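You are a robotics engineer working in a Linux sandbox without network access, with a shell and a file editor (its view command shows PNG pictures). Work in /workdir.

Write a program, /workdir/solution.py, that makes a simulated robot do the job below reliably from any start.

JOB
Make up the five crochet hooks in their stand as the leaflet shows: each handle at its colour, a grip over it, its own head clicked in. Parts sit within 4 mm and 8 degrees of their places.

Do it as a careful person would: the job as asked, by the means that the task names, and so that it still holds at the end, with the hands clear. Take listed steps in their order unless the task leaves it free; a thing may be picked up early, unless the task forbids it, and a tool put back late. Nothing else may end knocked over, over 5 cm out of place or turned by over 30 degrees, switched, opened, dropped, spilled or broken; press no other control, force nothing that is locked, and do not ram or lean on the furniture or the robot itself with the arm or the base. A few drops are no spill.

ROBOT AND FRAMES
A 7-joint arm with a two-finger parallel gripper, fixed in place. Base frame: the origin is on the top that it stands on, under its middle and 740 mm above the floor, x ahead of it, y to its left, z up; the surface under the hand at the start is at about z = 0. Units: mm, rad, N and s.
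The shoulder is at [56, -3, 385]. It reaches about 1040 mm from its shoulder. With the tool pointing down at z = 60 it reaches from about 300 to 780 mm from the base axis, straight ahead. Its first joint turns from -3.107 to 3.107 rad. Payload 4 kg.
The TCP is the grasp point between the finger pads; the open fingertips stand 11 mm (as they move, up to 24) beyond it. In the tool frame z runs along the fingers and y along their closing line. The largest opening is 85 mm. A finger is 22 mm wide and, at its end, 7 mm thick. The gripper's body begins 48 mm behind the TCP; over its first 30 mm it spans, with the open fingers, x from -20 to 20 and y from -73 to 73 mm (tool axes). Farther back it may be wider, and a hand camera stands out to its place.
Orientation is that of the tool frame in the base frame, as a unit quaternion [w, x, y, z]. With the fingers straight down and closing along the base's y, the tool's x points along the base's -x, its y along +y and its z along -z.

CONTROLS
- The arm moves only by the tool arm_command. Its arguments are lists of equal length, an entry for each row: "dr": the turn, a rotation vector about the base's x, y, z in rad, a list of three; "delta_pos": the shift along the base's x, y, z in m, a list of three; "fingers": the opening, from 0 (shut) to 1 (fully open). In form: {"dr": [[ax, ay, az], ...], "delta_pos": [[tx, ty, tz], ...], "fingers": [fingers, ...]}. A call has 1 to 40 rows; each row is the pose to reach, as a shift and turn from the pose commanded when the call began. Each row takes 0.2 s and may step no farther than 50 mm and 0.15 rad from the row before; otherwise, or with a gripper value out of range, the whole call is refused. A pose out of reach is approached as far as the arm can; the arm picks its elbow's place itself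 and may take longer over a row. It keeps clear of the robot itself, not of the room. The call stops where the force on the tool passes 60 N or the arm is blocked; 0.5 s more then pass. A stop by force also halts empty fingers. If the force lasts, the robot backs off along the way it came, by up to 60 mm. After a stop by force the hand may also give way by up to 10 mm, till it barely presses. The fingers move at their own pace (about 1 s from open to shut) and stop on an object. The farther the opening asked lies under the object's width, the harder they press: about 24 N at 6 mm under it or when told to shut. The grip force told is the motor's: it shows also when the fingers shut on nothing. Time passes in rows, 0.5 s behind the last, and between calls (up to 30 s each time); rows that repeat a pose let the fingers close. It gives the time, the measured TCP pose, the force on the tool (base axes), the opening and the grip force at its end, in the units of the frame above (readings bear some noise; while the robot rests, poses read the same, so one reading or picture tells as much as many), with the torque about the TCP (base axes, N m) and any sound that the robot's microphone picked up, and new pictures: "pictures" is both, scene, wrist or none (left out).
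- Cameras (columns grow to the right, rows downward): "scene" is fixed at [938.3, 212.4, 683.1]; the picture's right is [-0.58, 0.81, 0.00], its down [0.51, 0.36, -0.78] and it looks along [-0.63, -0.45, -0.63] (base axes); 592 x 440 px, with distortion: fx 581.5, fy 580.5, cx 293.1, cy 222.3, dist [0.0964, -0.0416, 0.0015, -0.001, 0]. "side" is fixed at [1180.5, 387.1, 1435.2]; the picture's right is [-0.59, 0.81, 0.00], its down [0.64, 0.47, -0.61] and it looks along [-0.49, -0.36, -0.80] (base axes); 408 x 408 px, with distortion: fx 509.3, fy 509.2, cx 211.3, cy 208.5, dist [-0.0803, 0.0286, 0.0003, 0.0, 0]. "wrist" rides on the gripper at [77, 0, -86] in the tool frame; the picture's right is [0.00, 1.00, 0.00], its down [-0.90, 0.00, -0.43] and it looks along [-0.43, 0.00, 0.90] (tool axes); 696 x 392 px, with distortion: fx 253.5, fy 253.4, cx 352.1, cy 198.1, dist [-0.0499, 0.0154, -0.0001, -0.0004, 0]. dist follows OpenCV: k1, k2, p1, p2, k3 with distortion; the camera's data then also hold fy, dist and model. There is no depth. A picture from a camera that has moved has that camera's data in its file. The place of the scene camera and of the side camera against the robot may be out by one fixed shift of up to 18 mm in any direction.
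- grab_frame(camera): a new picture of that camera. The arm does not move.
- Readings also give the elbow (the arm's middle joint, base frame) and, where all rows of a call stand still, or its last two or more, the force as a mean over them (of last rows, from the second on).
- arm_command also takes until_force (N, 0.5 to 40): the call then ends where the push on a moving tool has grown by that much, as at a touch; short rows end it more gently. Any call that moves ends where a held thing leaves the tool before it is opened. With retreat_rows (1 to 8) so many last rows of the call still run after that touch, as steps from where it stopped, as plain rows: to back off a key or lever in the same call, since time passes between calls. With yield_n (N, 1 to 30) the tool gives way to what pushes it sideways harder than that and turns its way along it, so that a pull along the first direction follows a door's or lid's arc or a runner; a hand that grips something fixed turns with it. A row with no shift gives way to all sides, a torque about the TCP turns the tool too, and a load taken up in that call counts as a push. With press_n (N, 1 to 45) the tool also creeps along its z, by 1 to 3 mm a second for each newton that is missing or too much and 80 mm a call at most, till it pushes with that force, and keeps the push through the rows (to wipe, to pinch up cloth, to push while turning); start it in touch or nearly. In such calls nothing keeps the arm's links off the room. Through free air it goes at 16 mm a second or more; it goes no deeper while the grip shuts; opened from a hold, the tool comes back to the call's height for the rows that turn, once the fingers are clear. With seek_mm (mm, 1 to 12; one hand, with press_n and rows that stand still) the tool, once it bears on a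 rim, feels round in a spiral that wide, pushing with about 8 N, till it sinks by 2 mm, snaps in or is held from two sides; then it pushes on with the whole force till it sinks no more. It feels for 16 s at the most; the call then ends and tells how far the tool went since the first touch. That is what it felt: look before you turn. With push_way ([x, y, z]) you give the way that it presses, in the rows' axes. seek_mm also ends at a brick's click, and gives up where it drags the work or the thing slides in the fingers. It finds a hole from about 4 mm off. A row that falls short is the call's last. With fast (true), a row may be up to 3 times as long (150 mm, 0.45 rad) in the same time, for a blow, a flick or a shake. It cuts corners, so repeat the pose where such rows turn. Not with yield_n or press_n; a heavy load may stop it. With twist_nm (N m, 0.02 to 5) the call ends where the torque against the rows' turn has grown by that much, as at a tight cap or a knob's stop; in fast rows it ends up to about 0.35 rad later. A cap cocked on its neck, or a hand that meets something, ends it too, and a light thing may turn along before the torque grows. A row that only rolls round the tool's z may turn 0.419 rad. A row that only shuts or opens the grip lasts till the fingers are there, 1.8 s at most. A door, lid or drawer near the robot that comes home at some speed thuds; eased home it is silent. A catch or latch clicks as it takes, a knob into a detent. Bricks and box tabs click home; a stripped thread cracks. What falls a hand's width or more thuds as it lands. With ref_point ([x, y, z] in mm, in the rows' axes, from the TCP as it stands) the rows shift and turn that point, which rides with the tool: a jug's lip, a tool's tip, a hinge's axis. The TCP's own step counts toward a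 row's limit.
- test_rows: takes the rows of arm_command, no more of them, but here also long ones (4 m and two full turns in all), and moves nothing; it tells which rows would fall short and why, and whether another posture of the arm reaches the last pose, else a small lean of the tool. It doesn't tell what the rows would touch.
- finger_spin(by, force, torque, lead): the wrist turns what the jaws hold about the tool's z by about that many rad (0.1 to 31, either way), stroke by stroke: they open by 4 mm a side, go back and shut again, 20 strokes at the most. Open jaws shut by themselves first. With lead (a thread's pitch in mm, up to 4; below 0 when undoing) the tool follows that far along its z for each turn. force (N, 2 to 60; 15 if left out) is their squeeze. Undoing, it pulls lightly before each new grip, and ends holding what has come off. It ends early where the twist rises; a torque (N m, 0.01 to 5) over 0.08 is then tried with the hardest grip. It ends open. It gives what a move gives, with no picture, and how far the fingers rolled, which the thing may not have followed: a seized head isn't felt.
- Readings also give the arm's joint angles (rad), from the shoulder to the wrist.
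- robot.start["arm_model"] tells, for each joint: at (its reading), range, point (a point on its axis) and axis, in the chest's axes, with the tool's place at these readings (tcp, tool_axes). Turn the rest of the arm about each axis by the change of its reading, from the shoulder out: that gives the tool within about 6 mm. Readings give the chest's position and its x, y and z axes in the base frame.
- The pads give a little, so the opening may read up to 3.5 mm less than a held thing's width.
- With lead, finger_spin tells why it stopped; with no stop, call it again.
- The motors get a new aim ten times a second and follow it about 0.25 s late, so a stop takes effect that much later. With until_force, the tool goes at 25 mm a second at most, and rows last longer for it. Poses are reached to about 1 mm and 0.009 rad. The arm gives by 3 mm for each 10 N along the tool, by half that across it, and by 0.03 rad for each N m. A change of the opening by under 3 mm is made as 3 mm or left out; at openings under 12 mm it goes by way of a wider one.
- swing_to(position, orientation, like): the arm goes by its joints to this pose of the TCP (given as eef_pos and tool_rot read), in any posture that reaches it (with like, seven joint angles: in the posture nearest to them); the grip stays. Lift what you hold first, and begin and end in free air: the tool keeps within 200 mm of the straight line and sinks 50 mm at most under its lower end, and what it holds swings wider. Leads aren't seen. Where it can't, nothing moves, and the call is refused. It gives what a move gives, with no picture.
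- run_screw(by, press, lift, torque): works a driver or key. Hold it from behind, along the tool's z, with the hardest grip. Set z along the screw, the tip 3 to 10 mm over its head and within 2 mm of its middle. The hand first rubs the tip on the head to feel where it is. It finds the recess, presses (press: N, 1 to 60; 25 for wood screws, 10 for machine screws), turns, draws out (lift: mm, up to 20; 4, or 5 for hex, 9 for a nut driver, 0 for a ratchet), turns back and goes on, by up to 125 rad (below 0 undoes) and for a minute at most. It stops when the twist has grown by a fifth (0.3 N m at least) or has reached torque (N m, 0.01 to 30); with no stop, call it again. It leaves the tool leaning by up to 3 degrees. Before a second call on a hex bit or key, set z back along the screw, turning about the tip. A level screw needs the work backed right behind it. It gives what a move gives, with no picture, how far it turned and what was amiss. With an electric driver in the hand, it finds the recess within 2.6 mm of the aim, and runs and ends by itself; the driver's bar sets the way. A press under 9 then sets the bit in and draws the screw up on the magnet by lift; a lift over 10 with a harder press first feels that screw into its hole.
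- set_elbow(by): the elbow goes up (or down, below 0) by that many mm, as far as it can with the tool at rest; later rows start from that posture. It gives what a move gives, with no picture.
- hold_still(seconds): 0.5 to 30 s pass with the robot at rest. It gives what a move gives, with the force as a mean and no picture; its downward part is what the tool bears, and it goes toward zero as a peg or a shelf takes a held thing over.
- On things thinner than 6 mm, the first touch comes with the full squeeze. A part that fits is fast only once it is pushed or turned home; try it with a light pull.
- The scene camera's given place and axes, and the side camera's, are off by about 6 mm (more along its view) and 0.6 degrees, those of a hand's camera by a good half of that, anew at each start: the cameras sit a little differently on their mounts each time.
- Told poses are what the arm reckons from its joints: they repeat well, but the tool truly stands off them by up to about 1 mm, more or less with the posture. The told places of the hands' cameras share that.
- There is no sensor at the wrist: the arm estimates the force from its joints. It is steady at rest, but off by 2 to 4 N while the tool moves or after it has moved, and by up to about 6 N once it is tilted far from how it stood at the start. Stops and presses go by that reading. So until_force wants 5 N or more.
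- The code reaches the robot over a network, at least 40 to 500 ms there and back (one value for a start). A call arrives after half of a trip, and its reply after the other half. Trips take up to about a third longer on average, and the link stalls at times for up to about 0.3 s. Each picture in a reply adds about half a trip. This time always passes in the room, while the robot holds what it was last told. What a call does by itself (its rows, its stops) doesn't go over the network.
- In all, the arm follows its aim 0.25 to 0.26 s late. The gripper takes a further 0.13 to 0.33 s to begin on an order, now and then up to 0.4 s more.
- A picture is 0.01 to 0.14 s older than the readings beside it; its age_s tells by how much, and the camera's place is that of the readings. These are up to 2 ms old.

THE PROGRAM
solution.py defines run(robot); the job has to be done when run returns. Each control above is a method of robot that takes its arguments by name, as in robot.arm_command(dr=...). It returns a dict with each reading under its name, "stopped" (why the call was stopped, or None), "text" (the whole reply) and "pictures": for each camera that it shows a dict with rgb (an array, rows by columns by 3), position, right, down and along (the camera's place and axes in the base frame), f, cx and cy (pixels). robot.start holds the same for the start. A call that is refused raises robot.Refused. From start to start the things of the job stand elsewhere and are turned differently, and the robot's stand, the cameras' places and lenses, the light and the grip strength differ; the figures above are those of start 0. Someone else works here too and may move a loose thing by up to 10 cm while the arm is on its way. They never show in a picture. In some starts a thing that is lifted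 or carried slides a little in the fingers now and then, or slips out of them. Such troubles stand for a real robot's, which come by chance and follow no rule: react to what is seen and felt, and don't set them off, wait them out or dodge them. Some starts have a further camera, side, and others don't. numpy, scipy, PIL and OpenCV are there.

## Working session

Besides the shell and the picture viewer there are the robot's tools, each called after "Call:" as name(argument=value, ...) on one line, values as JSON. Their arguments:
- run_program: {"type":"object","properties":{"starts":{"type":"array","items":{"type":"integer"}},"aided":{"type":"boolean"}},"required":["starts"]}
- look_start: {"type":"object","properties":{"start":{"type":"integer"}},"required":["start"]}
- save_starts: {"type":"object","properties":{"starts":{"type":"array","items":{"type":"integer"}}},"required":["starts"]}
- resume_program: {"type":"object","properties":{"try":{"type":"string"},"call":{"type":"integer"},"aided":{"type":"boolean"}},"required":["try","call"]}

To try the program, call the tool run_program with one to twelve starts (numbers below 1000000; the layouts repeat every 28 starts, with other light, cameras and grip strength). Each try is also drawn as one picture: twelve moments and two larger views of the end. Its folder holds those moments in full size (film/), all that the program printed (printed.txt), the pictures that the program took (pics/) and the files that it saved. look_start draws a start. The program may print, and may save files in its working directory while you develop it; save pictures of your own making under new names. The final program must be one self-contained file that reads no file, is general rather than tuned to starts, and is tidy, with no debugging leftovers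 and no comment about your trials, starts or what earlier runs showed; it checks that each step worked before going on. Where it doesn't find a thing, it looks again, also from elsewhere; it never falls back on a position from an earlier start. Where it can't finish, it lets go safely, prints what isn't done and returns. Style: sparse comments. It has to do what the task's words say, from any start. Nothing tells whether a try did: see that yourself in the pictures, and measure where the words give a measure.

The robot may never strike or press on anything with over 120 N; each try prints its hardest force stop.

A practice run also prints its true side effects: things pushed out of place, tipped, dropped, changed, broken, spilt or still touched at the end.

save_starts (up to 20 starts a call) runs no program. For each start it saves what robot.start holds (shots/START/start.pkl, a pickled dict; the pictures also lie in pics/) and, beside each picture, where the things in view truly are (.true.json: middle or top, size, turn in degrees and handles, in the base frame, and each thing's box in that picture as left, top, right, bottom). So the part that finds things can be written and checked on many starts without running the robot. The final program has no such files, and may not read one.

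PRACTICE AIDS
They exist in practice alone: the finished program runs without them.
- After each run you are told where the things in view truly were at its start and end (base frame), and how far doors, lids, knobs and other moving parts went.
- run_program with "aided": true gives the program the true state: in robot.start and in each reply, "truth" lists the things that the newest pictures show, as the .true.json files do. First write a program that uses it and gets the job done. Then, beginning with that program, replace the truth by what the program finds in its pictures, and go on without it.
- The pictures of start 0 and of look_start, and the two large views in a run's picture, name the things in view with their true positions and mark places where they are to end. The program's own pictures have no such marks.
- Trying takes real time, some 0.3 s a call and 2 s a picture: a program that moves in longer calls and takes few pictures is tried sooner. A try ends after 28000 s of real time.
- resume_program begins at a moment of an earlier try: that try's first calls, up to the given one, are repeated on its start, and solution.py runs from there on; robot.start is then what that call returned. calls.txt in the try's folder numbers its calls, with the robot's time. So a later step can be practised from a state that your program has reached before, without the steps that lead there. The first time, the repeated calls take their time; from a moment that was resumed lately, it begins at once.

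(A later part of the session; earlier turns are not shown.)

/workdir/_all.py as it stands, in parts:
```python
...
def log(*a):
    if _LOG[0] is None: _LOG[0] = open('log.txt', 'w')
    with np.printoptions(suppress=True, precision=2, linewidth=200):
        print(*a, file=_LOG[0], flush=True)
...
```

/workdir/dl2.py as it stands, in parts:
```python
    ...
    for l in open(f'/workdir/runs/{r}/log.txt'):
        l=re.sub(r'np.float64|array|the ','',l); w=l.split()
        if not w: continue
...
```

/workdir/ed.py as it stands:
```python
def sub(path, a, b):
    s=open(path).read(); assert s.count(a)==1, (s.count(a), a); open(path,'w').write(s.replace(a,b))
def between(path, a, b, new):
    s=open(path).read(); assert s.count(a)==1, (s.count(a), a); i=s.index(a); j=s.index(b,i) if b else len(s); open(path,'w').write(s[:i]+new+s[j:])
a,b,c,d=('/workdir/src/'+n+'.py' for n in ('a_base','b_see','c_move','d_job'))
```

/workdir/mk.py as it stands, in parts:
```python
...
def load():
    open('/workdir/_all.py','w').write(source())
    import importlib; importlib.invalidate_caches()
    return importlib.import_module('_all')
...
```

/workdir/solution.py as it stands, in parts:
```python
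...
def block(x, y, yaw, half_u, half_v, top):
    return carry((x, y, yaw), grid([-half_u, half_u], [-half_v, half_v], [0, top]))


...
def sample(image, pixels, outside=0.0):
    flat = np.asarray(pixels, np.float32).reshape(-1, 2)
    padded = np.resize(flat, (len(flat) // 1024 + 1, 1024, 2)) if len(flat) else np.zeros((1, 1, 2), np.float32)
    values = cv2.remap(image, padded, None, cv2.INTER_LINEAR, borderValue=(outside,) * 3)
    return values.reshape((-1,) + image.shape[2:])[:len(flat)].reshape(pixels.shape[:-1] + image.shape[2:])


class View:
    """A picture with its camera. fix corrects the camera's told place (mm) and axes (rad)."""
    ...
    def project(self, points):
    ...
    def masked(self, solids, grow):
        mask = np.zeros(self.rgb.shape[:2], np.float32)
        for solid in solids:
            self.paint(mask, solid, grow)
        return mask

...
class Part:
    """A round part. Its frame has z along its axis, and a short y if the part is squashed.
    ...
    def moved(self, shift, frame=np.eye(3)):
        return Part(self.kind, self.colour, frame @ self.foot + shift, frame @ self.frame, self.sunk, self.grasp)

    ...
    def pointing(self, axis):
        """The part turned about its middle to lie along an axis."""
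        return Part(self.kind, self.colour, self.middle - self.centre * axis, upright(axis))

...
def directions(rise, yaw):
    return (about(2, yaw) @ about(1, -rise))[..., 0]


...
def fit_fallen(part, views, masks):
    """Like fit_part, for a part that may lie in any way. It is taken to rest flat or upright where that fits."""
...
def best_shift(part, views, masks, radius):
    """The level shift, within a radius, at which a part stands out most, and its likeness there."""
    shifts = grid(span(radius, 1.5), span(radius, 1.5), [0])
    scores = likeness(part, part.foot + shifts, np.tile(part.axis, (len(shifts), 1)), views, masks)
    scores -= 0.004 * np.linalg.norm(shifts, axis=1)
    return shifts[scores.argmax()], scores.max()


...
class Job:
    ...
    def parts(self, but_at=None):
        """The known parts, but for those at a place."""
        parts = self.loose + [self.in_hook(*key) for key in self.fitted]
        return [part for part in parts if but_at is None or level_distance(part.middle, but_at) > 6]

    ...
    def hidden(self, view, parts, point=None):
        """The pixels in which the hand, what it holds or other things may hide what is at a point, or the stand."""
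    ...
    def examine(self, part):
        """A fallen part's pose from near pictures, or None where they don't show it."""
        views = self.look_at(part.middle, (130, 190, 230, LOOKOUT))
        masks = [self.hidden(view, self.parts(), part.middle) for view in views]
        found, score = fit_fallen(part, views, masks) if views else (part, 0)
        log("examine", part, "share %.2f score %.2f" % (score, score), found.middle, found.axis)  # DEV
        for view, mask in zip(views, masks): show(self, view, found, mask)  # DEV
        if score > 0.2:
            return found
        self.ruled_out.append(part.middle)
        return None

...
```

```bash
cd /workdir && sed -n 331,481p src/b_see.py
```

```text
    else:
        return part, score
    log("fallen %.2f rested %.2f" % (score, rested_score), part.middle, part.axis)  # DEV
    return (rested, rested_score) if rested_score > 0.8 * score else (part, score)


def slide_scores(held, view, slides):
    """How well a held part's ends and seams meet the edges in the picture along its middle, for each slide."""
    part = held.moved(*view.tool())
    sight = part.middle - view.place
    across, turns = part.frame[:, 1], span(0.45, 0.002)
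    aside = np.array([-3.5, -2.5, 2.5, 3.5] if part.kind == "head" else [-1.5, -0.5, 0.5, 1.5])
    line = view.place + turn(turns[:, None] * across) @ sight
    pixels = view.project(line[:, None] + aside[:, None] * across)
    light, tint = (sample(image, pixels).mean(1) for image in (view.light, view.tint(part.colour)))
    change = np.linalg.norm(np.gradient(light, axis=0), axis=1)
    contrast = np.linalg.norm(np.roll(light, -3, 0) ** 0.5 - np.roll(light, 3, 0) ** 0.5, axis=1)
    edge = (change / (maximum_filter1d(change, 11) + 1e-6)) ** 2 * ramp(contrast, 0.015, 0.08)
    tint = uniform_filter1d(tint, 7)
    onset = np.roll(tint, -7) - np.roll(tint, 7)

    def sighted(heights, side):
        radii = np.sqrt(np.maximum(np.interp(heights, *part.profile.T) ** 2 - aside[-2:].mean() ** 2, 0))
        rays = part.point((slides[:, None] + heights)[..., None]) + side * radii[:, None] * part.frame[:, 0] - view.place
        return np.arctan2(np.cross(sight, rays) @ across, rays @ sight)

    heights = np.minimum(part.profile[:, 0], part.shown[1] + 4)
    corners = np.c_[sighted(heights, 1), sighted(heights, -1)]
    score = (np.interp(corners.min(1), turns, (0.5 + edge) * ramp(onset, 0.05, 0.5))
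             + np.interp(corners.max(1), turns, (0.5 + edge) * ramp(-onset, 0.05, 0.5)))
    seams = sighted(np.array(SHAPES[part.kind]["seams"]), -np.sign(sight @ part.frame[:, 0]))
    return score + 0.7 * np.interp(seams, turns, edge).sum(1)


def slide(held, views):
    """How far a held part has slid up along its axis."""
    slides = span(18, 0.25)
    score = np.mean([slide_scores(held, view, slides) for view in views], 0)
    best, steady = np.argmax(score - 0.02 * abs(slides)), score[abs(slides) <= 1].max()
    log("slide", slides[best], "%.2f against %.2f" % (score[best], steady))  # DEV
    return slides[best] if score[best] > max(steady + 0.45 + 0.03 * abs(slides[best]), 1.7) else 0.0


def likeness(part, feet, axes, views, masks):
    """For many places of a part, how much it stands out there in the pictures, from about 0 to 1."""
    heights = np.linspace(part.shown[0] + 2, part.shown[1] - 2, 5)
    radii = np.interp(heights, *part.profile.T)[:, None]
    middles = feet[:, None] + axes[:, None] * heights[:, None]
    total, weights = 0, 0.02
    for view, mask in zip(views, masks):
        sight = middles[:, 2:3] - view.place
        distance = np.linalg.norm(sight, axis=2, keepdims=True)
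        side = unit(np.cross(axes[:, None], sight))
        ahead, margin = unit(np.cross(sight, side)), 1.5 + 2.2 * distance / view.focal[0]
        facing_eye = abs(np.sum(axes[:, None] * sight, 2, keepdims=True)) / distance
        end = ahead * (facing_eye * radii.max() + margin + 2 * np.sqrt(1.0001 - facing_eye ** 2))
        wide = side * (np.maximum(radii, facing_eye ** 8 * radii.max()) + margin)
        groups = (np.concatenate([middles + 0.55 * side * radii, middles - 0.55 * side * radii], 1),
                  np.concatenate([middles[:, ::2] + wide[:, ::2], middles[:, ::2] - wide[:, ::2]]
                                 + [middles[:, :1] - end, middles[:, -1:] + end] * 2, 1))
        means, seen = [], 1
        for points in groups:
            pixels = view.project(points)
            shown = 1 - sample(mask, pixels, 1.0)
            means.append(np.sum(sample(view.tint(part.colour), pixels) * shown, 1) / (shown.sum(1) + 1e-3))
            seen = seen * shown.mean(1)
        weight = seen * ramp(distance[:, 0, 0], 900, 0) ** 2
        total, weights = total + weight * (means[0] - means[1]), weights + weight
    return total / weights


def best_shift(part, views, masks, radius):
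    """The level shift, within a radius, at which a part stands out most, and its likeness there."""
    shifts = grid(span(radius, 1.5), span(radius, 1.5), [0])
    scores = likeness(part, part.foot + shifts, np.tile(part.axis, (len(shifts), 1)), views, masks)
    scores -= 0.004 * np.linalg.norm(shifts, axis=1)
    return shifts[scores.argmax()], scores.max()


def upright(axis, across=None):
    """A frame with z along axis, and y level or as near to `across` as can be."""
    across = np.cross(UP, axis + (1e-6, 0, 0)) if across is None else across
    x = unit(np.cross(across, axis))
    return np.stack([x, np.cross(axis, x), axis], 1)


def candidates(part, middles, axes, views, masks, count):
    """The likeliest few poses of a part, with its middle at one of the points and along one of the axes."""
    fits, shown = 0, 0.1
    for view, mask in zip(views, masks):
        pixels = view.project(middles)
        free = 1 - sample(mask, pixels, 1.0)
        fits, shown = fits + free * sample(view.tint(part.colour), pixels), shown + free
    middles = middles[fits > 0.35 * shown]
    middles, axes = np.repeat(middles, len(axes), 0), np.tile(axes, (len(middles), 1))
    feet = middles - part.centre * axes
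    scores, found = likeness(part, feet, axes, views, masks), []
    while len(found) < count and len(scores) and scores.max() > 0.25:
        k = scores.argmax()
        found.append(Part(part.kind, part.colour, feet[k], upright(axes[k])))
        scores[np.linalg.norm(middles - middles[k], axis=1) < 17] = 0
    return found


# ---------------------------------------------------------------- the leaflet

LEAN, LEAFLET = np.radians(30), (420.0, 300.0)
# The drawn stands of its six panels: (across, up the sheet) of the left and the right end.
DRAWINGS = np.array([[(-197, 204), (-77, 187)], [(-59, 180), (62, 162)], [(75, 180), (195, 162)],
                     [(-193, 47), (-78, 28)], [(-60, 66), (62, 46)], [(75, 65), (197, 65)]], float)


def leaflet_wedge(pose):
    """The leaflet with its prop."""
    u, s = grid(span(LEAFLET[0] / 2, 30), np.arange(0, LEAFLET[1] + 1, 30)).T
    return carry(pose, np.r_[np.c_[u, s * np.sin(LEAN), s * np.cos(LEAN)], np.c_[u, s * 0.65, 0 * s]])


def leaflet_score(poses, views):
    def on_sheet(drawings, shares, rises):
        u, s = np.concatenate([drawings[:, 0] + k * (drawings[:, 1] - drawings[:, 0]) + (0, rise)
                               for k in shares for rise in rises]).T
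        return carry(poses, np.c_[u, s * np.sin(LEAN), s * np.cos(LEAN)])

    ink = on_sheet(DRAWINGS, (0.07, 0.5, 0.93), (-5, 5))
    paper = np.concatenate([on_sheet(DRAWINGS, (0.2, 0.8), (-23,)), on_sheet(DRAWINGS[[0, 5]], (0.2, 0.8), (26,)),
                            on_sheet(DRAWINGS, (-0.06, 1.06), (0,))], 1)
    total = 0
    for view in views:
        means, seen = [], 1
        for points in (ink, paper):
            pixels = view.project(points)
            shown = 1 - sample(view.hand_mask(), pixels, 1.0)
            means.append(np.sum(sample(view.tint("ink"), pixels) * shown, 1) / (shown.sum(1) + 1))
            seen = np.minimum(seen, shown.mean(1))
        total = total + seen * (means[0] - 1.3 * means[1])
    return total


def find_leaflet(views, poses):
    for size in (4, 2, 1):
        poses = poses[np.argsort(-leaflet_score(poses, views))[:10]]
        poses = (poses[:, None] + grid(span(4, 2), span(4, 2), span(0.02, 0.01)) * size).reshape(-1, 3)
    scores = leaflet_score(poses, views)
    return poses[scores.argmax()], scores.max()


def leaflet_guesses(stand):
    across, back, yaw = grid(span(260, 20), np.arange(50, 300, 14), np.arange(0, 2 * np.pi, 0.11)).T
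    c, s = np.cos(yaw), np.sin(yaw)
    return np.c_[stand[0] + c * across - s * back, stand[1] + s * across + c * back, yaw]
```

```bash
cd /workdir && n=$(grep -n "DROP the blue handle" runs/027_start15/log.txt | head -1 | cut -d: -f1); sed -n "$((n+62)),\$p" runs/027_start15/log.txt | grep -v "^search\|^check\|^missing\|^stand" | sed -e 's/np.float64//g' | sed -e 's/ q \[.*//' | grep -v "^   \. .*\]  ->" | cut -c1-150 | head -64
```

```text
VIEW 43
close_in the blue handle score 0.94 share 0.84 [-0.11 -0.29  0.06] [50.57 26.94]
   . 464.5 move [  83.7 -334.    27.1] {'until_force': 12} -> [83.3, -333.7, 27.3]  F [-0.2, 0.5, -0.5] gap 17.9 
closed 10.6 33.2
   . 475.2 swing [ 169.8 -473.4  184.7] [-1.2   0.55 -0.    2.13 -1.76 -0.24  0.11] -> [169.9, -473.2, 184.5]  F [0.3, 0.9, -0.9] gap 10.6 
refused [ 200.44 -520.52  195.13] [-1.2   0.56  0.    2.13 -1.76 -0.24  0.1 ] [-1.54  0.63 -0.    1.99 -1.38  0.41 -0.28]
   . 477.2 swing [ 194.3 -510.7  184.4] [-1.37  0.59 -0.    2.06 -1.57  0.09 -0.09] -> [194.3, -510.4, 184.4]  F [1.4, 0.9, -0.5] gap 10.6 
   . 478.9 swing [ 200.4 -520.5  195.1] [-1.54  0.63 -0.    1.99 -1.38  0.41 -0.28] -> [199.8, -521.0, 194.8]  F [1.6, 2.4, -0.5] gap 10.6 
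   . 481.7 swing [ 153.  -455.   237.1] [-1.88  0.7  -0.    1.85 -0.99  1.07 -0.67] -> [152.9, -455.3, 237.4]  F [1.9, 1.0, 0.2] gap 10.6 
VIEW 44
   . 487.8 move [ 153.  -455.   134.3] {'until_force': 12} -> [153.2, -454.8, 134.4]  F [0.5, 3.1, 0.0] gap 10.6 
VIEW 45
slide 1.5 2.41 against 1.50
   . 490.6 move [ 153.8 -455.2  113.8] {'until_force': 10} -> [154.0, -454.7, 113.7]  F [1.9, 2.4, 0.4] gap 10.6 
   . 492.9 move [ 153.8 -455.2  102.8] {'until_force': 12} -> [153.3, -455.8, 107.9]  F [-0.6, 2.6, 11.2] gap 10.6 
ENTER handle lag 5.1
MISS handle 2
VIEW 46
   . 499.7 move [ 153.8 -455.2  132.8] {'until_force': 12} -> [153.8, -455.0, 132.8]  F [2.2, 2.5, 1.6] gap 10.6 
VIEW 47
slide 0.25 2.12 against 2.12
   . 502.4 move [ 154.4 -455.4  113.8] {'until_force': 10} -> [155.0, -455.2, 113.8]  F [1.6, 1.5, 1.2] gap 10.6 
   . 504.7 move [ 154.4 -455.4  102.8] {'until_force': 12} -> [154.2, -455.7, 108.1]  F [0.6, 3.8, 11.7] gap 10.6 
ENTER handle lag 5.3
MISS handle 2
VIEW 48
   . 511.5 move [ 154.4 -455.4  132.8] {'until_force': 12} -> [154.1, -455.2, 132.4]  F [2.0, 1.9, 0.4] gap 10.6 
VIEW 49
slide 0.25 2.17 against 2.17
   . 514.2 move [ 155.5 -455.4  113.8] {'until_force': 10} -> [155.4, -454.9, 113.6]  F [2.0, 1.3, 0.5] gap 10.6 
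   . 516.5 move [ 155.5 -455.4  102.8] {'until_force': 12} -> [155.0, -455.8, 108.0]  F [0.3, 4.1, 11.3] gap 10.6 
ENTER handle lag 5.2
MISS handle 2
VIEW 50
   . 523.2 move [ 153.6 -455.2  132.8] {'until_force': 12} -> [153.7, -454.8, 132.8]  F [1.6, 2.3, 2.1] gap 10.6 
VIEW 51
slide 0.25 2.07 against 2.07
   . 526.0 move [ 152.4 -455.1  113.8] {'until_force': 10} -> [152.0, -455.4, 113.9]  F [2.2, 1.6, 0.1] gap 10.6 
   . 528.2 move [ 152.4 -455.1  102.8] {'until_force': 12} -> [151.4, -455.5, 107.5] stopped in row 8: the force on the tool changed by as much as was
ENTER handle lag 4.7
MISS handle 2
VIEW 52
   . 535.0 move [ 154.3 -455.4  132.8] {'until_force': 12} -> [154.8, -455.4, 133.0]  F [1.9, 1.2, 0.1] gap 10.6 
VIEW 53
slide 0.25 2.10 against 2.10
   . 537.8 move [ 154.  -453.9  113.8] {'until_force': 10} -> [154.6, -453.9, 113.9]  F [1.9, 1.5, 0.6] gap 10.6 
   . 540.0 move [ 154.  -453.9  102.8] {'until_force': 12} -> [153.8, -454.7, 107.7]  F [0.9, 3.6, 11.8] gap 10.6 
ENTER handle lag 4.9
MISS handle 2
VIEW 54
   . 546.8 move [ 153.8 -455.5  132.8] {'until_force': 12} -> [154.5, -455.1, 133.0]  F [1.3, 2.5, 0.6] gap 10.6 
VIEW 55
slide 0.25 2.10 against 2.10
   . 549.6 move [ 153.9 -456.8  113.8] {'until_force': 10} -> [154.1, -456.8, 113.7]  F [0.8, 1.2, -0.2] gap 10.6 
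   . 551.7 move [ 153.9 -456.8  102.8] {'until_force': 12} -> [153.6, -457.2, 108.1] stopped in row 7: the force on the tool changed by as much as was
ENTER handle lag 5.3
MISS handle 2
VIEW 56
   . 558.5 move [ 154.1 -455.2  132.8] {'until_force': 12} -> [154.2, -455.1, 132.4]  F [2.2, 1.7, 0.3] gap 10.6 
VIEW 57
slide 0.25 2.10 against 2.10
   . 561.2 move [ 157.7 -455.7  113.8] {'until_force': 10} -> [157.9, -455.7, 113.2]  F [2.4, 2.9, 0.2] gap 10.6 
   . 563.5 move [ 157.7 -455.7  102.8] {'until_force': 12} -> [157.5, -456.2, 108.2]  F [-0.3, 4.0, 11.3] gap 10.6 
ENTER handle lag 5.4
```

```bash
cd /workdir && grep -n "^examine a grip\|^TRUTH" runs/027_start15/log.txt | sed -e 's/np.float64//g' | cut -c1-170 | tail -22 | head -12; cat mont.py; awk '/^VIEW/{v=$2} /^examine a grip share 0.1/{print v, $0}' runs/027_start15/log.txt; awk '/^VIEW/{v=$2} /^examine the purple/{print v, $0}' runs/027_start27/log.txt | head -4
```

```text
1942:examine a grip share 0.16 score 0.16 [ 338.66 -467.79    5.62] [ 0.73 -0.68  0.03]
1943:TRUTH [([340.0, -466.0, 10.0], 47.0, 90, [0.0, 20.0])] None
1951:examine a grip share 0.00 score 0.00 [ 445.79 -264.92   19.5 ] [-0. -0.  1.]
1952:TRUTH [([340.0, -466.0, 10.0], 47.0, 90, [0.0, 20.0])] None
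1960:examine a grip share 0.00 score 0.00 [ 445.79 -264.92   19.5 ] [-0. -0.  1.]
1961:TRUTH [([340.0, -466.0, 10.0], 47.0, 90, [0.0, 20.0])] None
2077:TRUTH [([405.0, -289.0, 8.0], -56.0, 90, [-3.0, 19.0])] (array([ 405.4, -289. ,    7.8]), array([-147.,   90.]))
2144:TRUTH [([207.0, -202.0, 8.0], 54.0, 90, [0.0, 16.0])] (array([ 207.2, -201.7,    7.8]), array([-36.,  90.]))
2174:TRUTH [([210.0, -199.0, 8.0], -127.0, 90, [-3.0, 19.0])] (array([ 209.6, -198.2,    7.8]), array([-36.,  90.]))
2204:TRUTH [([211.0, -197.0, 8.0], -127.0, 90, [-3.0, 19.0])] (array([ 210.9, -196.4,    7.8]), array([-36.,  90.]))
2234:TRUTH [([201.0, -191.0, 8.0], -127.0, 90, [-3.0, 19.0])] (array([ 200.9, -190.6,    7.8]), array([-36.,  90.]))
2264:TRUTH [([202.0, -189.0, 8.0], -127.0, 90, [-3.0, 19.0])] (array([ 202.2, -188.5,    7.8]), array([-36.,  90.]))
import sys
from PIL import Image, ImageDraw
def mont(files,out,cols=3,scale=1.0,crop=None):
    ims=[]
    for f in files:
        im=Image.open(f).convert('RGB')
        if crop: im=im.crop(crop)
        if scale!=1: im=im.resize((int(im.width*scale),int(im.height*scale)),Image.LANCZOS)
        ImageDraw.Draw(im).text((3,3),'/'.join(f.split('/')[-1:]),fill=(255,0,0),font_size=14); ims.append(im)
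    w=max(i.width for i in ims);h=max(i.height for i in ims)
    M=Image.new('RGB',(w*cols,h*((len(ims)+cols-1)//cols)))
    for k,im in enumerate(ims): M.paste(im,((k%cols)*w,(k//cols)*h))
    M.save(out)
if __name__=='__main__':
    a=sys.argv
    crop=tuple(map(int,a[4].split(','))) if a[4]!='-' else None
    mont(a[5:],a[1],int(a[2]),float(a[3]),crop)
229 examine a grip share 0.13 score 0.13 [ 340.09 -466.29   10.7 ] [-0.73  0.68 -0.  ]
256 examine a grip share 0.13 score 0.13 [ 340.   -466.03   10.7 ] [-0.73  0.68 -0.  ]
271 examine a grip share 0.16 score 0.16 [ 338.66 -467.79    5.62] [ 0.73 -0.68  0.03]
63 examine the purple handle share 0.86 score 0.86 [605.68  54.17   8.01] [ 0.54 -0.84 -0.  ]
73 examine the purple handle share 0.00 score 0.00 [ 172.97 -129.98    8.47] [ 1.   -0.01 -0.01]
75 examine the purple handle share 0.00 score 0.00 [ 156.2  -129.8     9.06] [ 1.   -0.02  0.02]
77 examine the purple handle share 0.44 score 0.44 [ 195.94 -128.59    5.18] [-0.1   0.11 -0.99]
```

```bash
cd /workdir && cat > vv.py <<'EOF'
import sys,pickle,numpy as np
from PIL import Image
ims=[]
for a in sys.argv[1:]:
    r,n=a.split(':'); v=pickle.load(open(f'runs/{r}/view{int(n):03d}.pkl','rb'))
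    ims.append(np.asarray(v['pic']['rgb'],np.uint8))
while len(ims)%2: ims.append(0*ims[0])
Image.fromarray(np.vstack([np.hstack(ims[i:i+2]) for i in range(0,len(ims),2)])).save('v/m.png')
EOF
python3 vv.py 027_start15:228 027_start15:229 027_start27:72 027_start27:73
```

```text
(no output)
```

View /workdir/v/m.png

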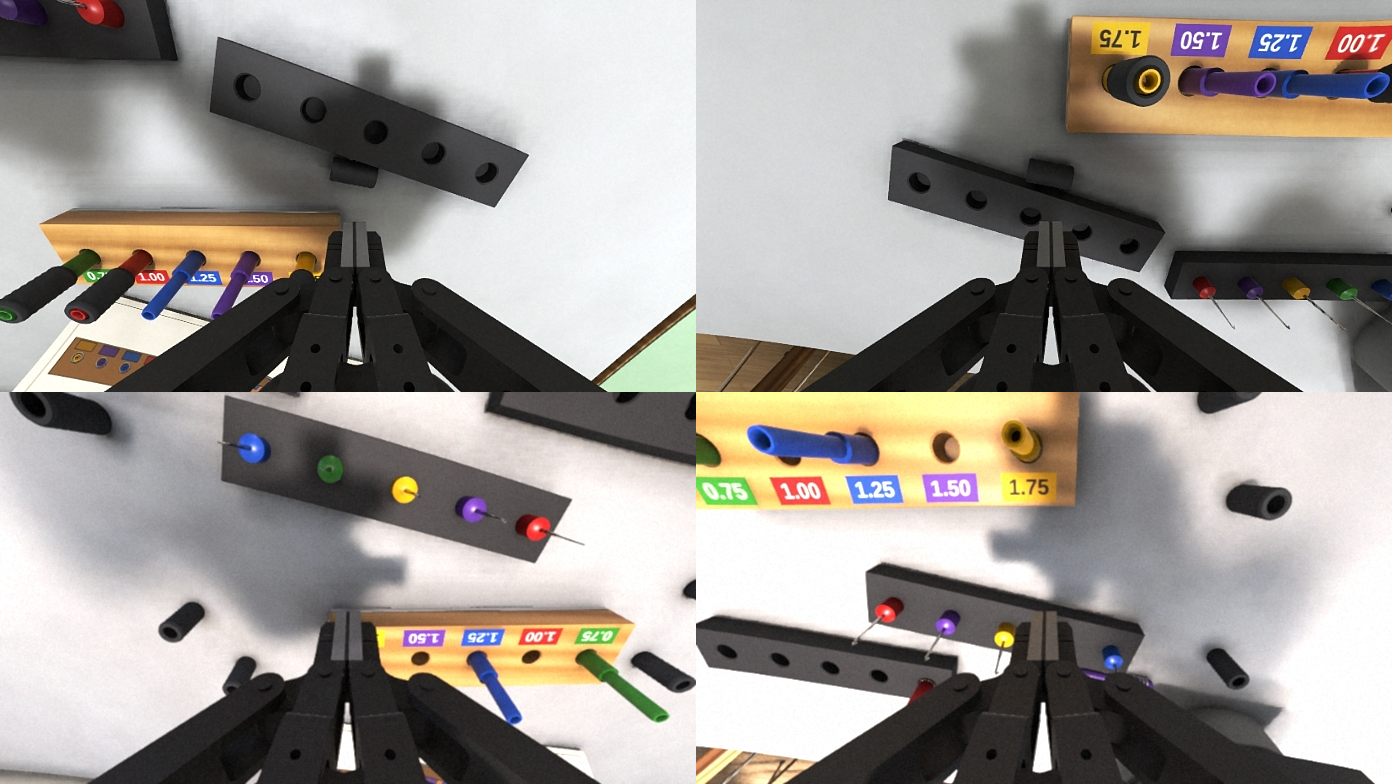

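```bash
cd /workdir && cat t14.py | head -50; cat > t19.py <<'EOF'
import pickle,numpy as np, solution as S
from solution import *
S.log=lambda *a:None
st=pickle.load(open('runs/027_start15/giveup_grip3.pkl','rb'))
class R: start=dict(st['start'],pictures={})
job=Job(R()); job.stand,job.leaflet,job.racks,job.fitted=st['stand'],st['leaflet'],st['racks'],st['fitted']
job.loose=[Part(*p) for p in st['loose']]
for ns in ((228,229),(255,256),(270,271)):
    vs=[pickle.load(open('runs/027_start15/view%03d.pkl'%n,'rb')) for n in ns]
    views=[View(v['pic'],v['fix'],v['gap']) for v in vs]
    part=Part('grip','black',(0,0,0)).pointing(directions(0,np.radians(137)));part=part.moved(np.array([342,-464,10.7])-part.middle)
    masks=[job.hidden(v,job.parts(),part.middle) for v in views]
    m2=[np.maximum(m,v.masked([block(*b) for b in job.racks.values()],1)) for m,v in zip(masks,views)]
    for m in (masks,m2):
        f,s=fit_fallen(part,views,m); print(ns,f.middle.round(1),f.axis.round(2),round(s,2),round(best_shift(f,views,m,0)[1],2), [round(float(sample(x,v.project(f.middle[None]))[0]),1) for x,v in zip(m,views)])
print(job.racks)
EOF
python3 t19.py
```

```text
"""examine benchmark"""
import sys,time,types,numpy as np,re,glob,pickle
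from hd import A,get
LL=[]; A.log=lambda *a:LL.append(a)
seen=set(); rows=[]
for r in sorted(sum((glob.glob('/workdir/runs/'+g) for g in sys.argv[1:]),[])):
    r=r.split('/')[-1]; L=open(f'/workdir/runs/{r}/log.txt').read().split('\n'); vs=[]; S=[]
    for i,l in enumerate(L):
        if l.startswith('VIEW'): vs.append(int(l.split()[1]))
        if l.startswith('search') and (' True [' in l or ' False [' in l):
            w=l.split(); st=' True [' in l
            S+= [(w[1],w[2],st,np.array(eval(m))) for m in re.findall(r'\[[-\d., ]+\](?=\))',l[l.index(' True [' if st else ' False ['):])]; S=S[-60:]
        if l.startswith('examine') and L[i+1].startswith('TRUTH'):
            m=re.match(r'examine (?:the (\w+) (\w+)|a (grip)) share (\S+) score (\S+) \[(.*?)\] \[(.*?)\]',l)
            kind,col=m[2] or 'grip',m[1] or 'black'; mid,ax=(np.array(m[k].split(),float) for k in (6,7))
            tr=eval(re.match(r'TRUTH (\[.*?\)\]|\[\])',L[i+1])[1]); key=(r,kind,col,tuple((mid/6).round()))
            if not tr or key in seen: continue
            seen.add(key); t=min(tr,key=lambda t:np.linalg.norm(mid-t[0]))
            if np.linalg.norm(mid-t[0])>(30 if kind!='grip' else 6): continue
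            g=min([s for s in S if s[:2]==(kind,col)] or [(0,0,abs(ax[2])>0.9,mid+2)],key=lambda s:np.linalg.norm(s[3]-mid))
            p=A.Part(kind,col,(0,0,0)); p=p.moved(g[3]-p.middle)
            if not g[2]: p=p.pointing(A.unit(A.at(ax+1e-3,0)))
            D=[get(r,n) for n in vs[-2:]]; views=[x[0] for x in D]; d=D[0][2]
            j=A.Job.__new__(A.Job); j.stand,j.leaflet,j.racks,j.fitted,j.loose,j.held=d['stand'],None,{},d['fitted'],[],None
            masks=[j.hidden(v,j.parts(),p.middle) for v in views]
            t0=time.time(); f,sh=A.fit_fallen(p,views,masks); dt=time.time()-t0
            e=f.point(dict(handle=43,grip=19.5,head=34)[kind])-t[0]; tilt=np.degrees(np.arccos(f.axis[2]))
            et=min(abs(tilt-t[2]),abs(180-tilt-t[2]) if kind=='grip' else 999)
            ey=abs(np.degrees(A.wrap(2*(np.arctan2(f.axis[1],f.axis[0])-np.radians(t[1]-90)))))/2+180*(kind!='grip' and f.axis@ax<0) if abs(t[2]-90)<3 else 0
            rows.append((np.linalg.norm(e),et,ey,dt,-sh))
            if np.linalg.norm(e)>2.2 or et>3 or ey>3: print(r,vs[-2:],kind,col,e.round(1),'tilt %.0f true %d yawerr %.0f share %.2f'%(tilt,t[2],ey,sh),'old',ax,LL[-1][0])
print(len(rows),np.percentile(rows,[50,90],axis=0).round(2))
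(228, 229) [ 340.1 -466.3   10.7] [-0.73  0.68 -0.  ] 0.13 0.26 [0.0, 0.0]
(228, 229) [ 340.1 -466.3   10.7] [-0.73  0.68 -0.  ] 0.21 0.32 [0.0, 0.0]
(255, 256) [ 340.  -466.    10.7] [-0.73  0.68 -0.  ] 0.13 0.25 [0.0, 0.0]
(255, 256) [ 340.  -466.    10.7] [-0.73  0.68 -0.  ] 0.2 0.31 [0.0, 0.0]
(270, 271) [ 340.  -466.1   10.7] [ 0.73 -0.68 -0.  ] 0.13 0.26 [0.0, 0.0]
(270, 271) [ 340.  -466.1   10.7] [ 0.73 -0.68 -0.  ] 0.21 0.32 [0.0, 0.0]
{'handle': (np.float64(373.7217191182274), np.float64(-444.0008858838113), np.float64(-0.8821924594577173), 125, 26, 22.0), 'head': (np.float64(180.51636994522488), np.float64(-229.7669083917171), np.float64(-0.5746862810219479), 125, 26, 22.0)}
```

```bash
cd /workdir && python3 - <<'EOF'
import re,glob,numpy as np
for f in sorted(glob.glob('runs/02*/log.txt')):
    L=open(f).read().split('\n')
    for i,l in enumerate(L):
        m=re.match(r'examine (.*) share (\S+) score (\S+) \[(.*?)\]',l)
        if m and 0.03<float(m[3])<0.33:
            t=''
            if L[i+1].startswith('TRUTH'):
                tr=eval(re.match(r'TRUTH (\[.*?\)\]|\[\])',L[i+1])[1]); mid=np.array(m[4].split(),float)
                t='%.0f'%min([np.linalg.norm(mid-x[0]) for x in tr]+[999])
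            print(f.split('/')[1],m[1],m[3],np.array(m[4].split(),float).round(),t)
EOF
```

```text
026_start15 a grip 0.21 [ 391. -376.   11.] 1
026_start27 a grip 0.19 [ 198. -189.   48.] 135
027_start15 a grip 0.13 [ 340. -466.   11.] 1
027_start15 a grip 0.13 [ 340. -466.   11.] 1
027_start15 a grip 0.16 [ 339. -468.    6.] 5
```

```bash
cd /workdir && cat > e1.py <<'EOF'
from ed import *
sub(d,'''        if score > 0.2:
            return found
''','''        if score > (0.2 if self.setbacks < 6 else 0.1):
            return found
''')
sub(d,'''"""A fallen part's pose from near pictures, or None where they don't show it."""''','''"""A fallen part's pose from near pictures, or None. After some setbacks a faint likeness will do."""''')
EOF
python3 e1.py && python3 mk.py && python3 -c "import solution" && cp solution.py sol_028.py && rm -rf src_bak_028 && cp -r src src_bak_028; cat mk.py; cat st.py; du -sh runs; df -h . | tail -1
```

```text
"""import the concatenated sources as a module"""
import glob,types,sys
def source(dev=True):
    files=sorted(glob.glob('/workdir/src/[a-z]_*.py'))
    parts=[open(f).read() for f in files]
    if dev: parts.insert(1,'\n\n'+open('/workdir/src/dev.py').read())
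    s=''.join(parts)
    if not dev: s=''.join(l for l in s.splitlines(True) if not l.rstrip().endswith('# DEV'))
    return s
def load():
    open('/workdir/_all.py','w').write(source())
    import importlib; importlib.invalidate_caches()
    return importlib.import_module('_all')
if __name__=='__main__':
    s=source(dev='final' not in sys.argv)
    for a in sys.argv[1:]:
        if a.endswith('.py'): s+='\n\n'+open(a).read()
    open('/workdir/solution.py','w').write(s)
"""st.py GLOB : margins from logs"""
import sys,glob,re,numpy as np,collections
S=collections.defaultdict(list)
for r in sorted(sum((glob.glob('/workdir/runs/'+g) for g in sys.argv[1:]),[])):
    last=None
    for l in open(r+'/log.txt'):
        w=l.split()
        if not w: continue
        if w[0] in('TROUBLE','MISS','refused','look_from','examine','DROP','GIVEUP') or l.startswith(('no way','stand again')) or (w[0]=='missing' and w[1]!='[]'): print(r.split('/')[-1],l.strip()[:170])
        if w[0]=='ENTER': S['enter '+w[1]].append(float(w[3]))
        if w[0]=='HOME' and w[1]!='head': S['home '+w[1]].append(float(w[3]))
        if w[0]=='closed' and float(w[1])>17: S['grip gap'].append(float(w[1])); S['grip force'].append(float(w[2]))
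        if w[0]=='check': S['check '+(w[3] if w[1]=='the' else 'grip')].append(float(w[-1]))
        if w[0]=='close_in':
            m=re.search(r'(handle|grip|head) score (\S+) share (\S+)',l); S['score '+m[1]].append(float(m[2])); S['share '+m[1]].append(float(m[3]))
        if w[0]=='stand' and w[1]=='labels': S['labels'].append(float(w[2])); S['stand share'].append(float(w[4]))
        if w[0]=='FITTED' and '[' in l: S['fitted '+w[1]].append(np.hypot(*map(float,re.findall(r'-?\d+\.\d*',l.split('[')[1])[:2])))
        if w[0]=='slide' and float(w[2])>max(float(w[4])+0.45+0.03*abs(float(w[1])),1.7): S['slides'].append(float(w[1]))
        if w[0]=='GRASP': S['cost'].append(float(re.search(r'cost (\S+)',l)[1]))
for k in sorted(S): print('%-13s n=%3d'%(k,len(S[k])),np.percentile(S[k],[0,5,50,95,100]).round(2))
11G	runs
/dev/vda        252G   13G   69G  16% /
```

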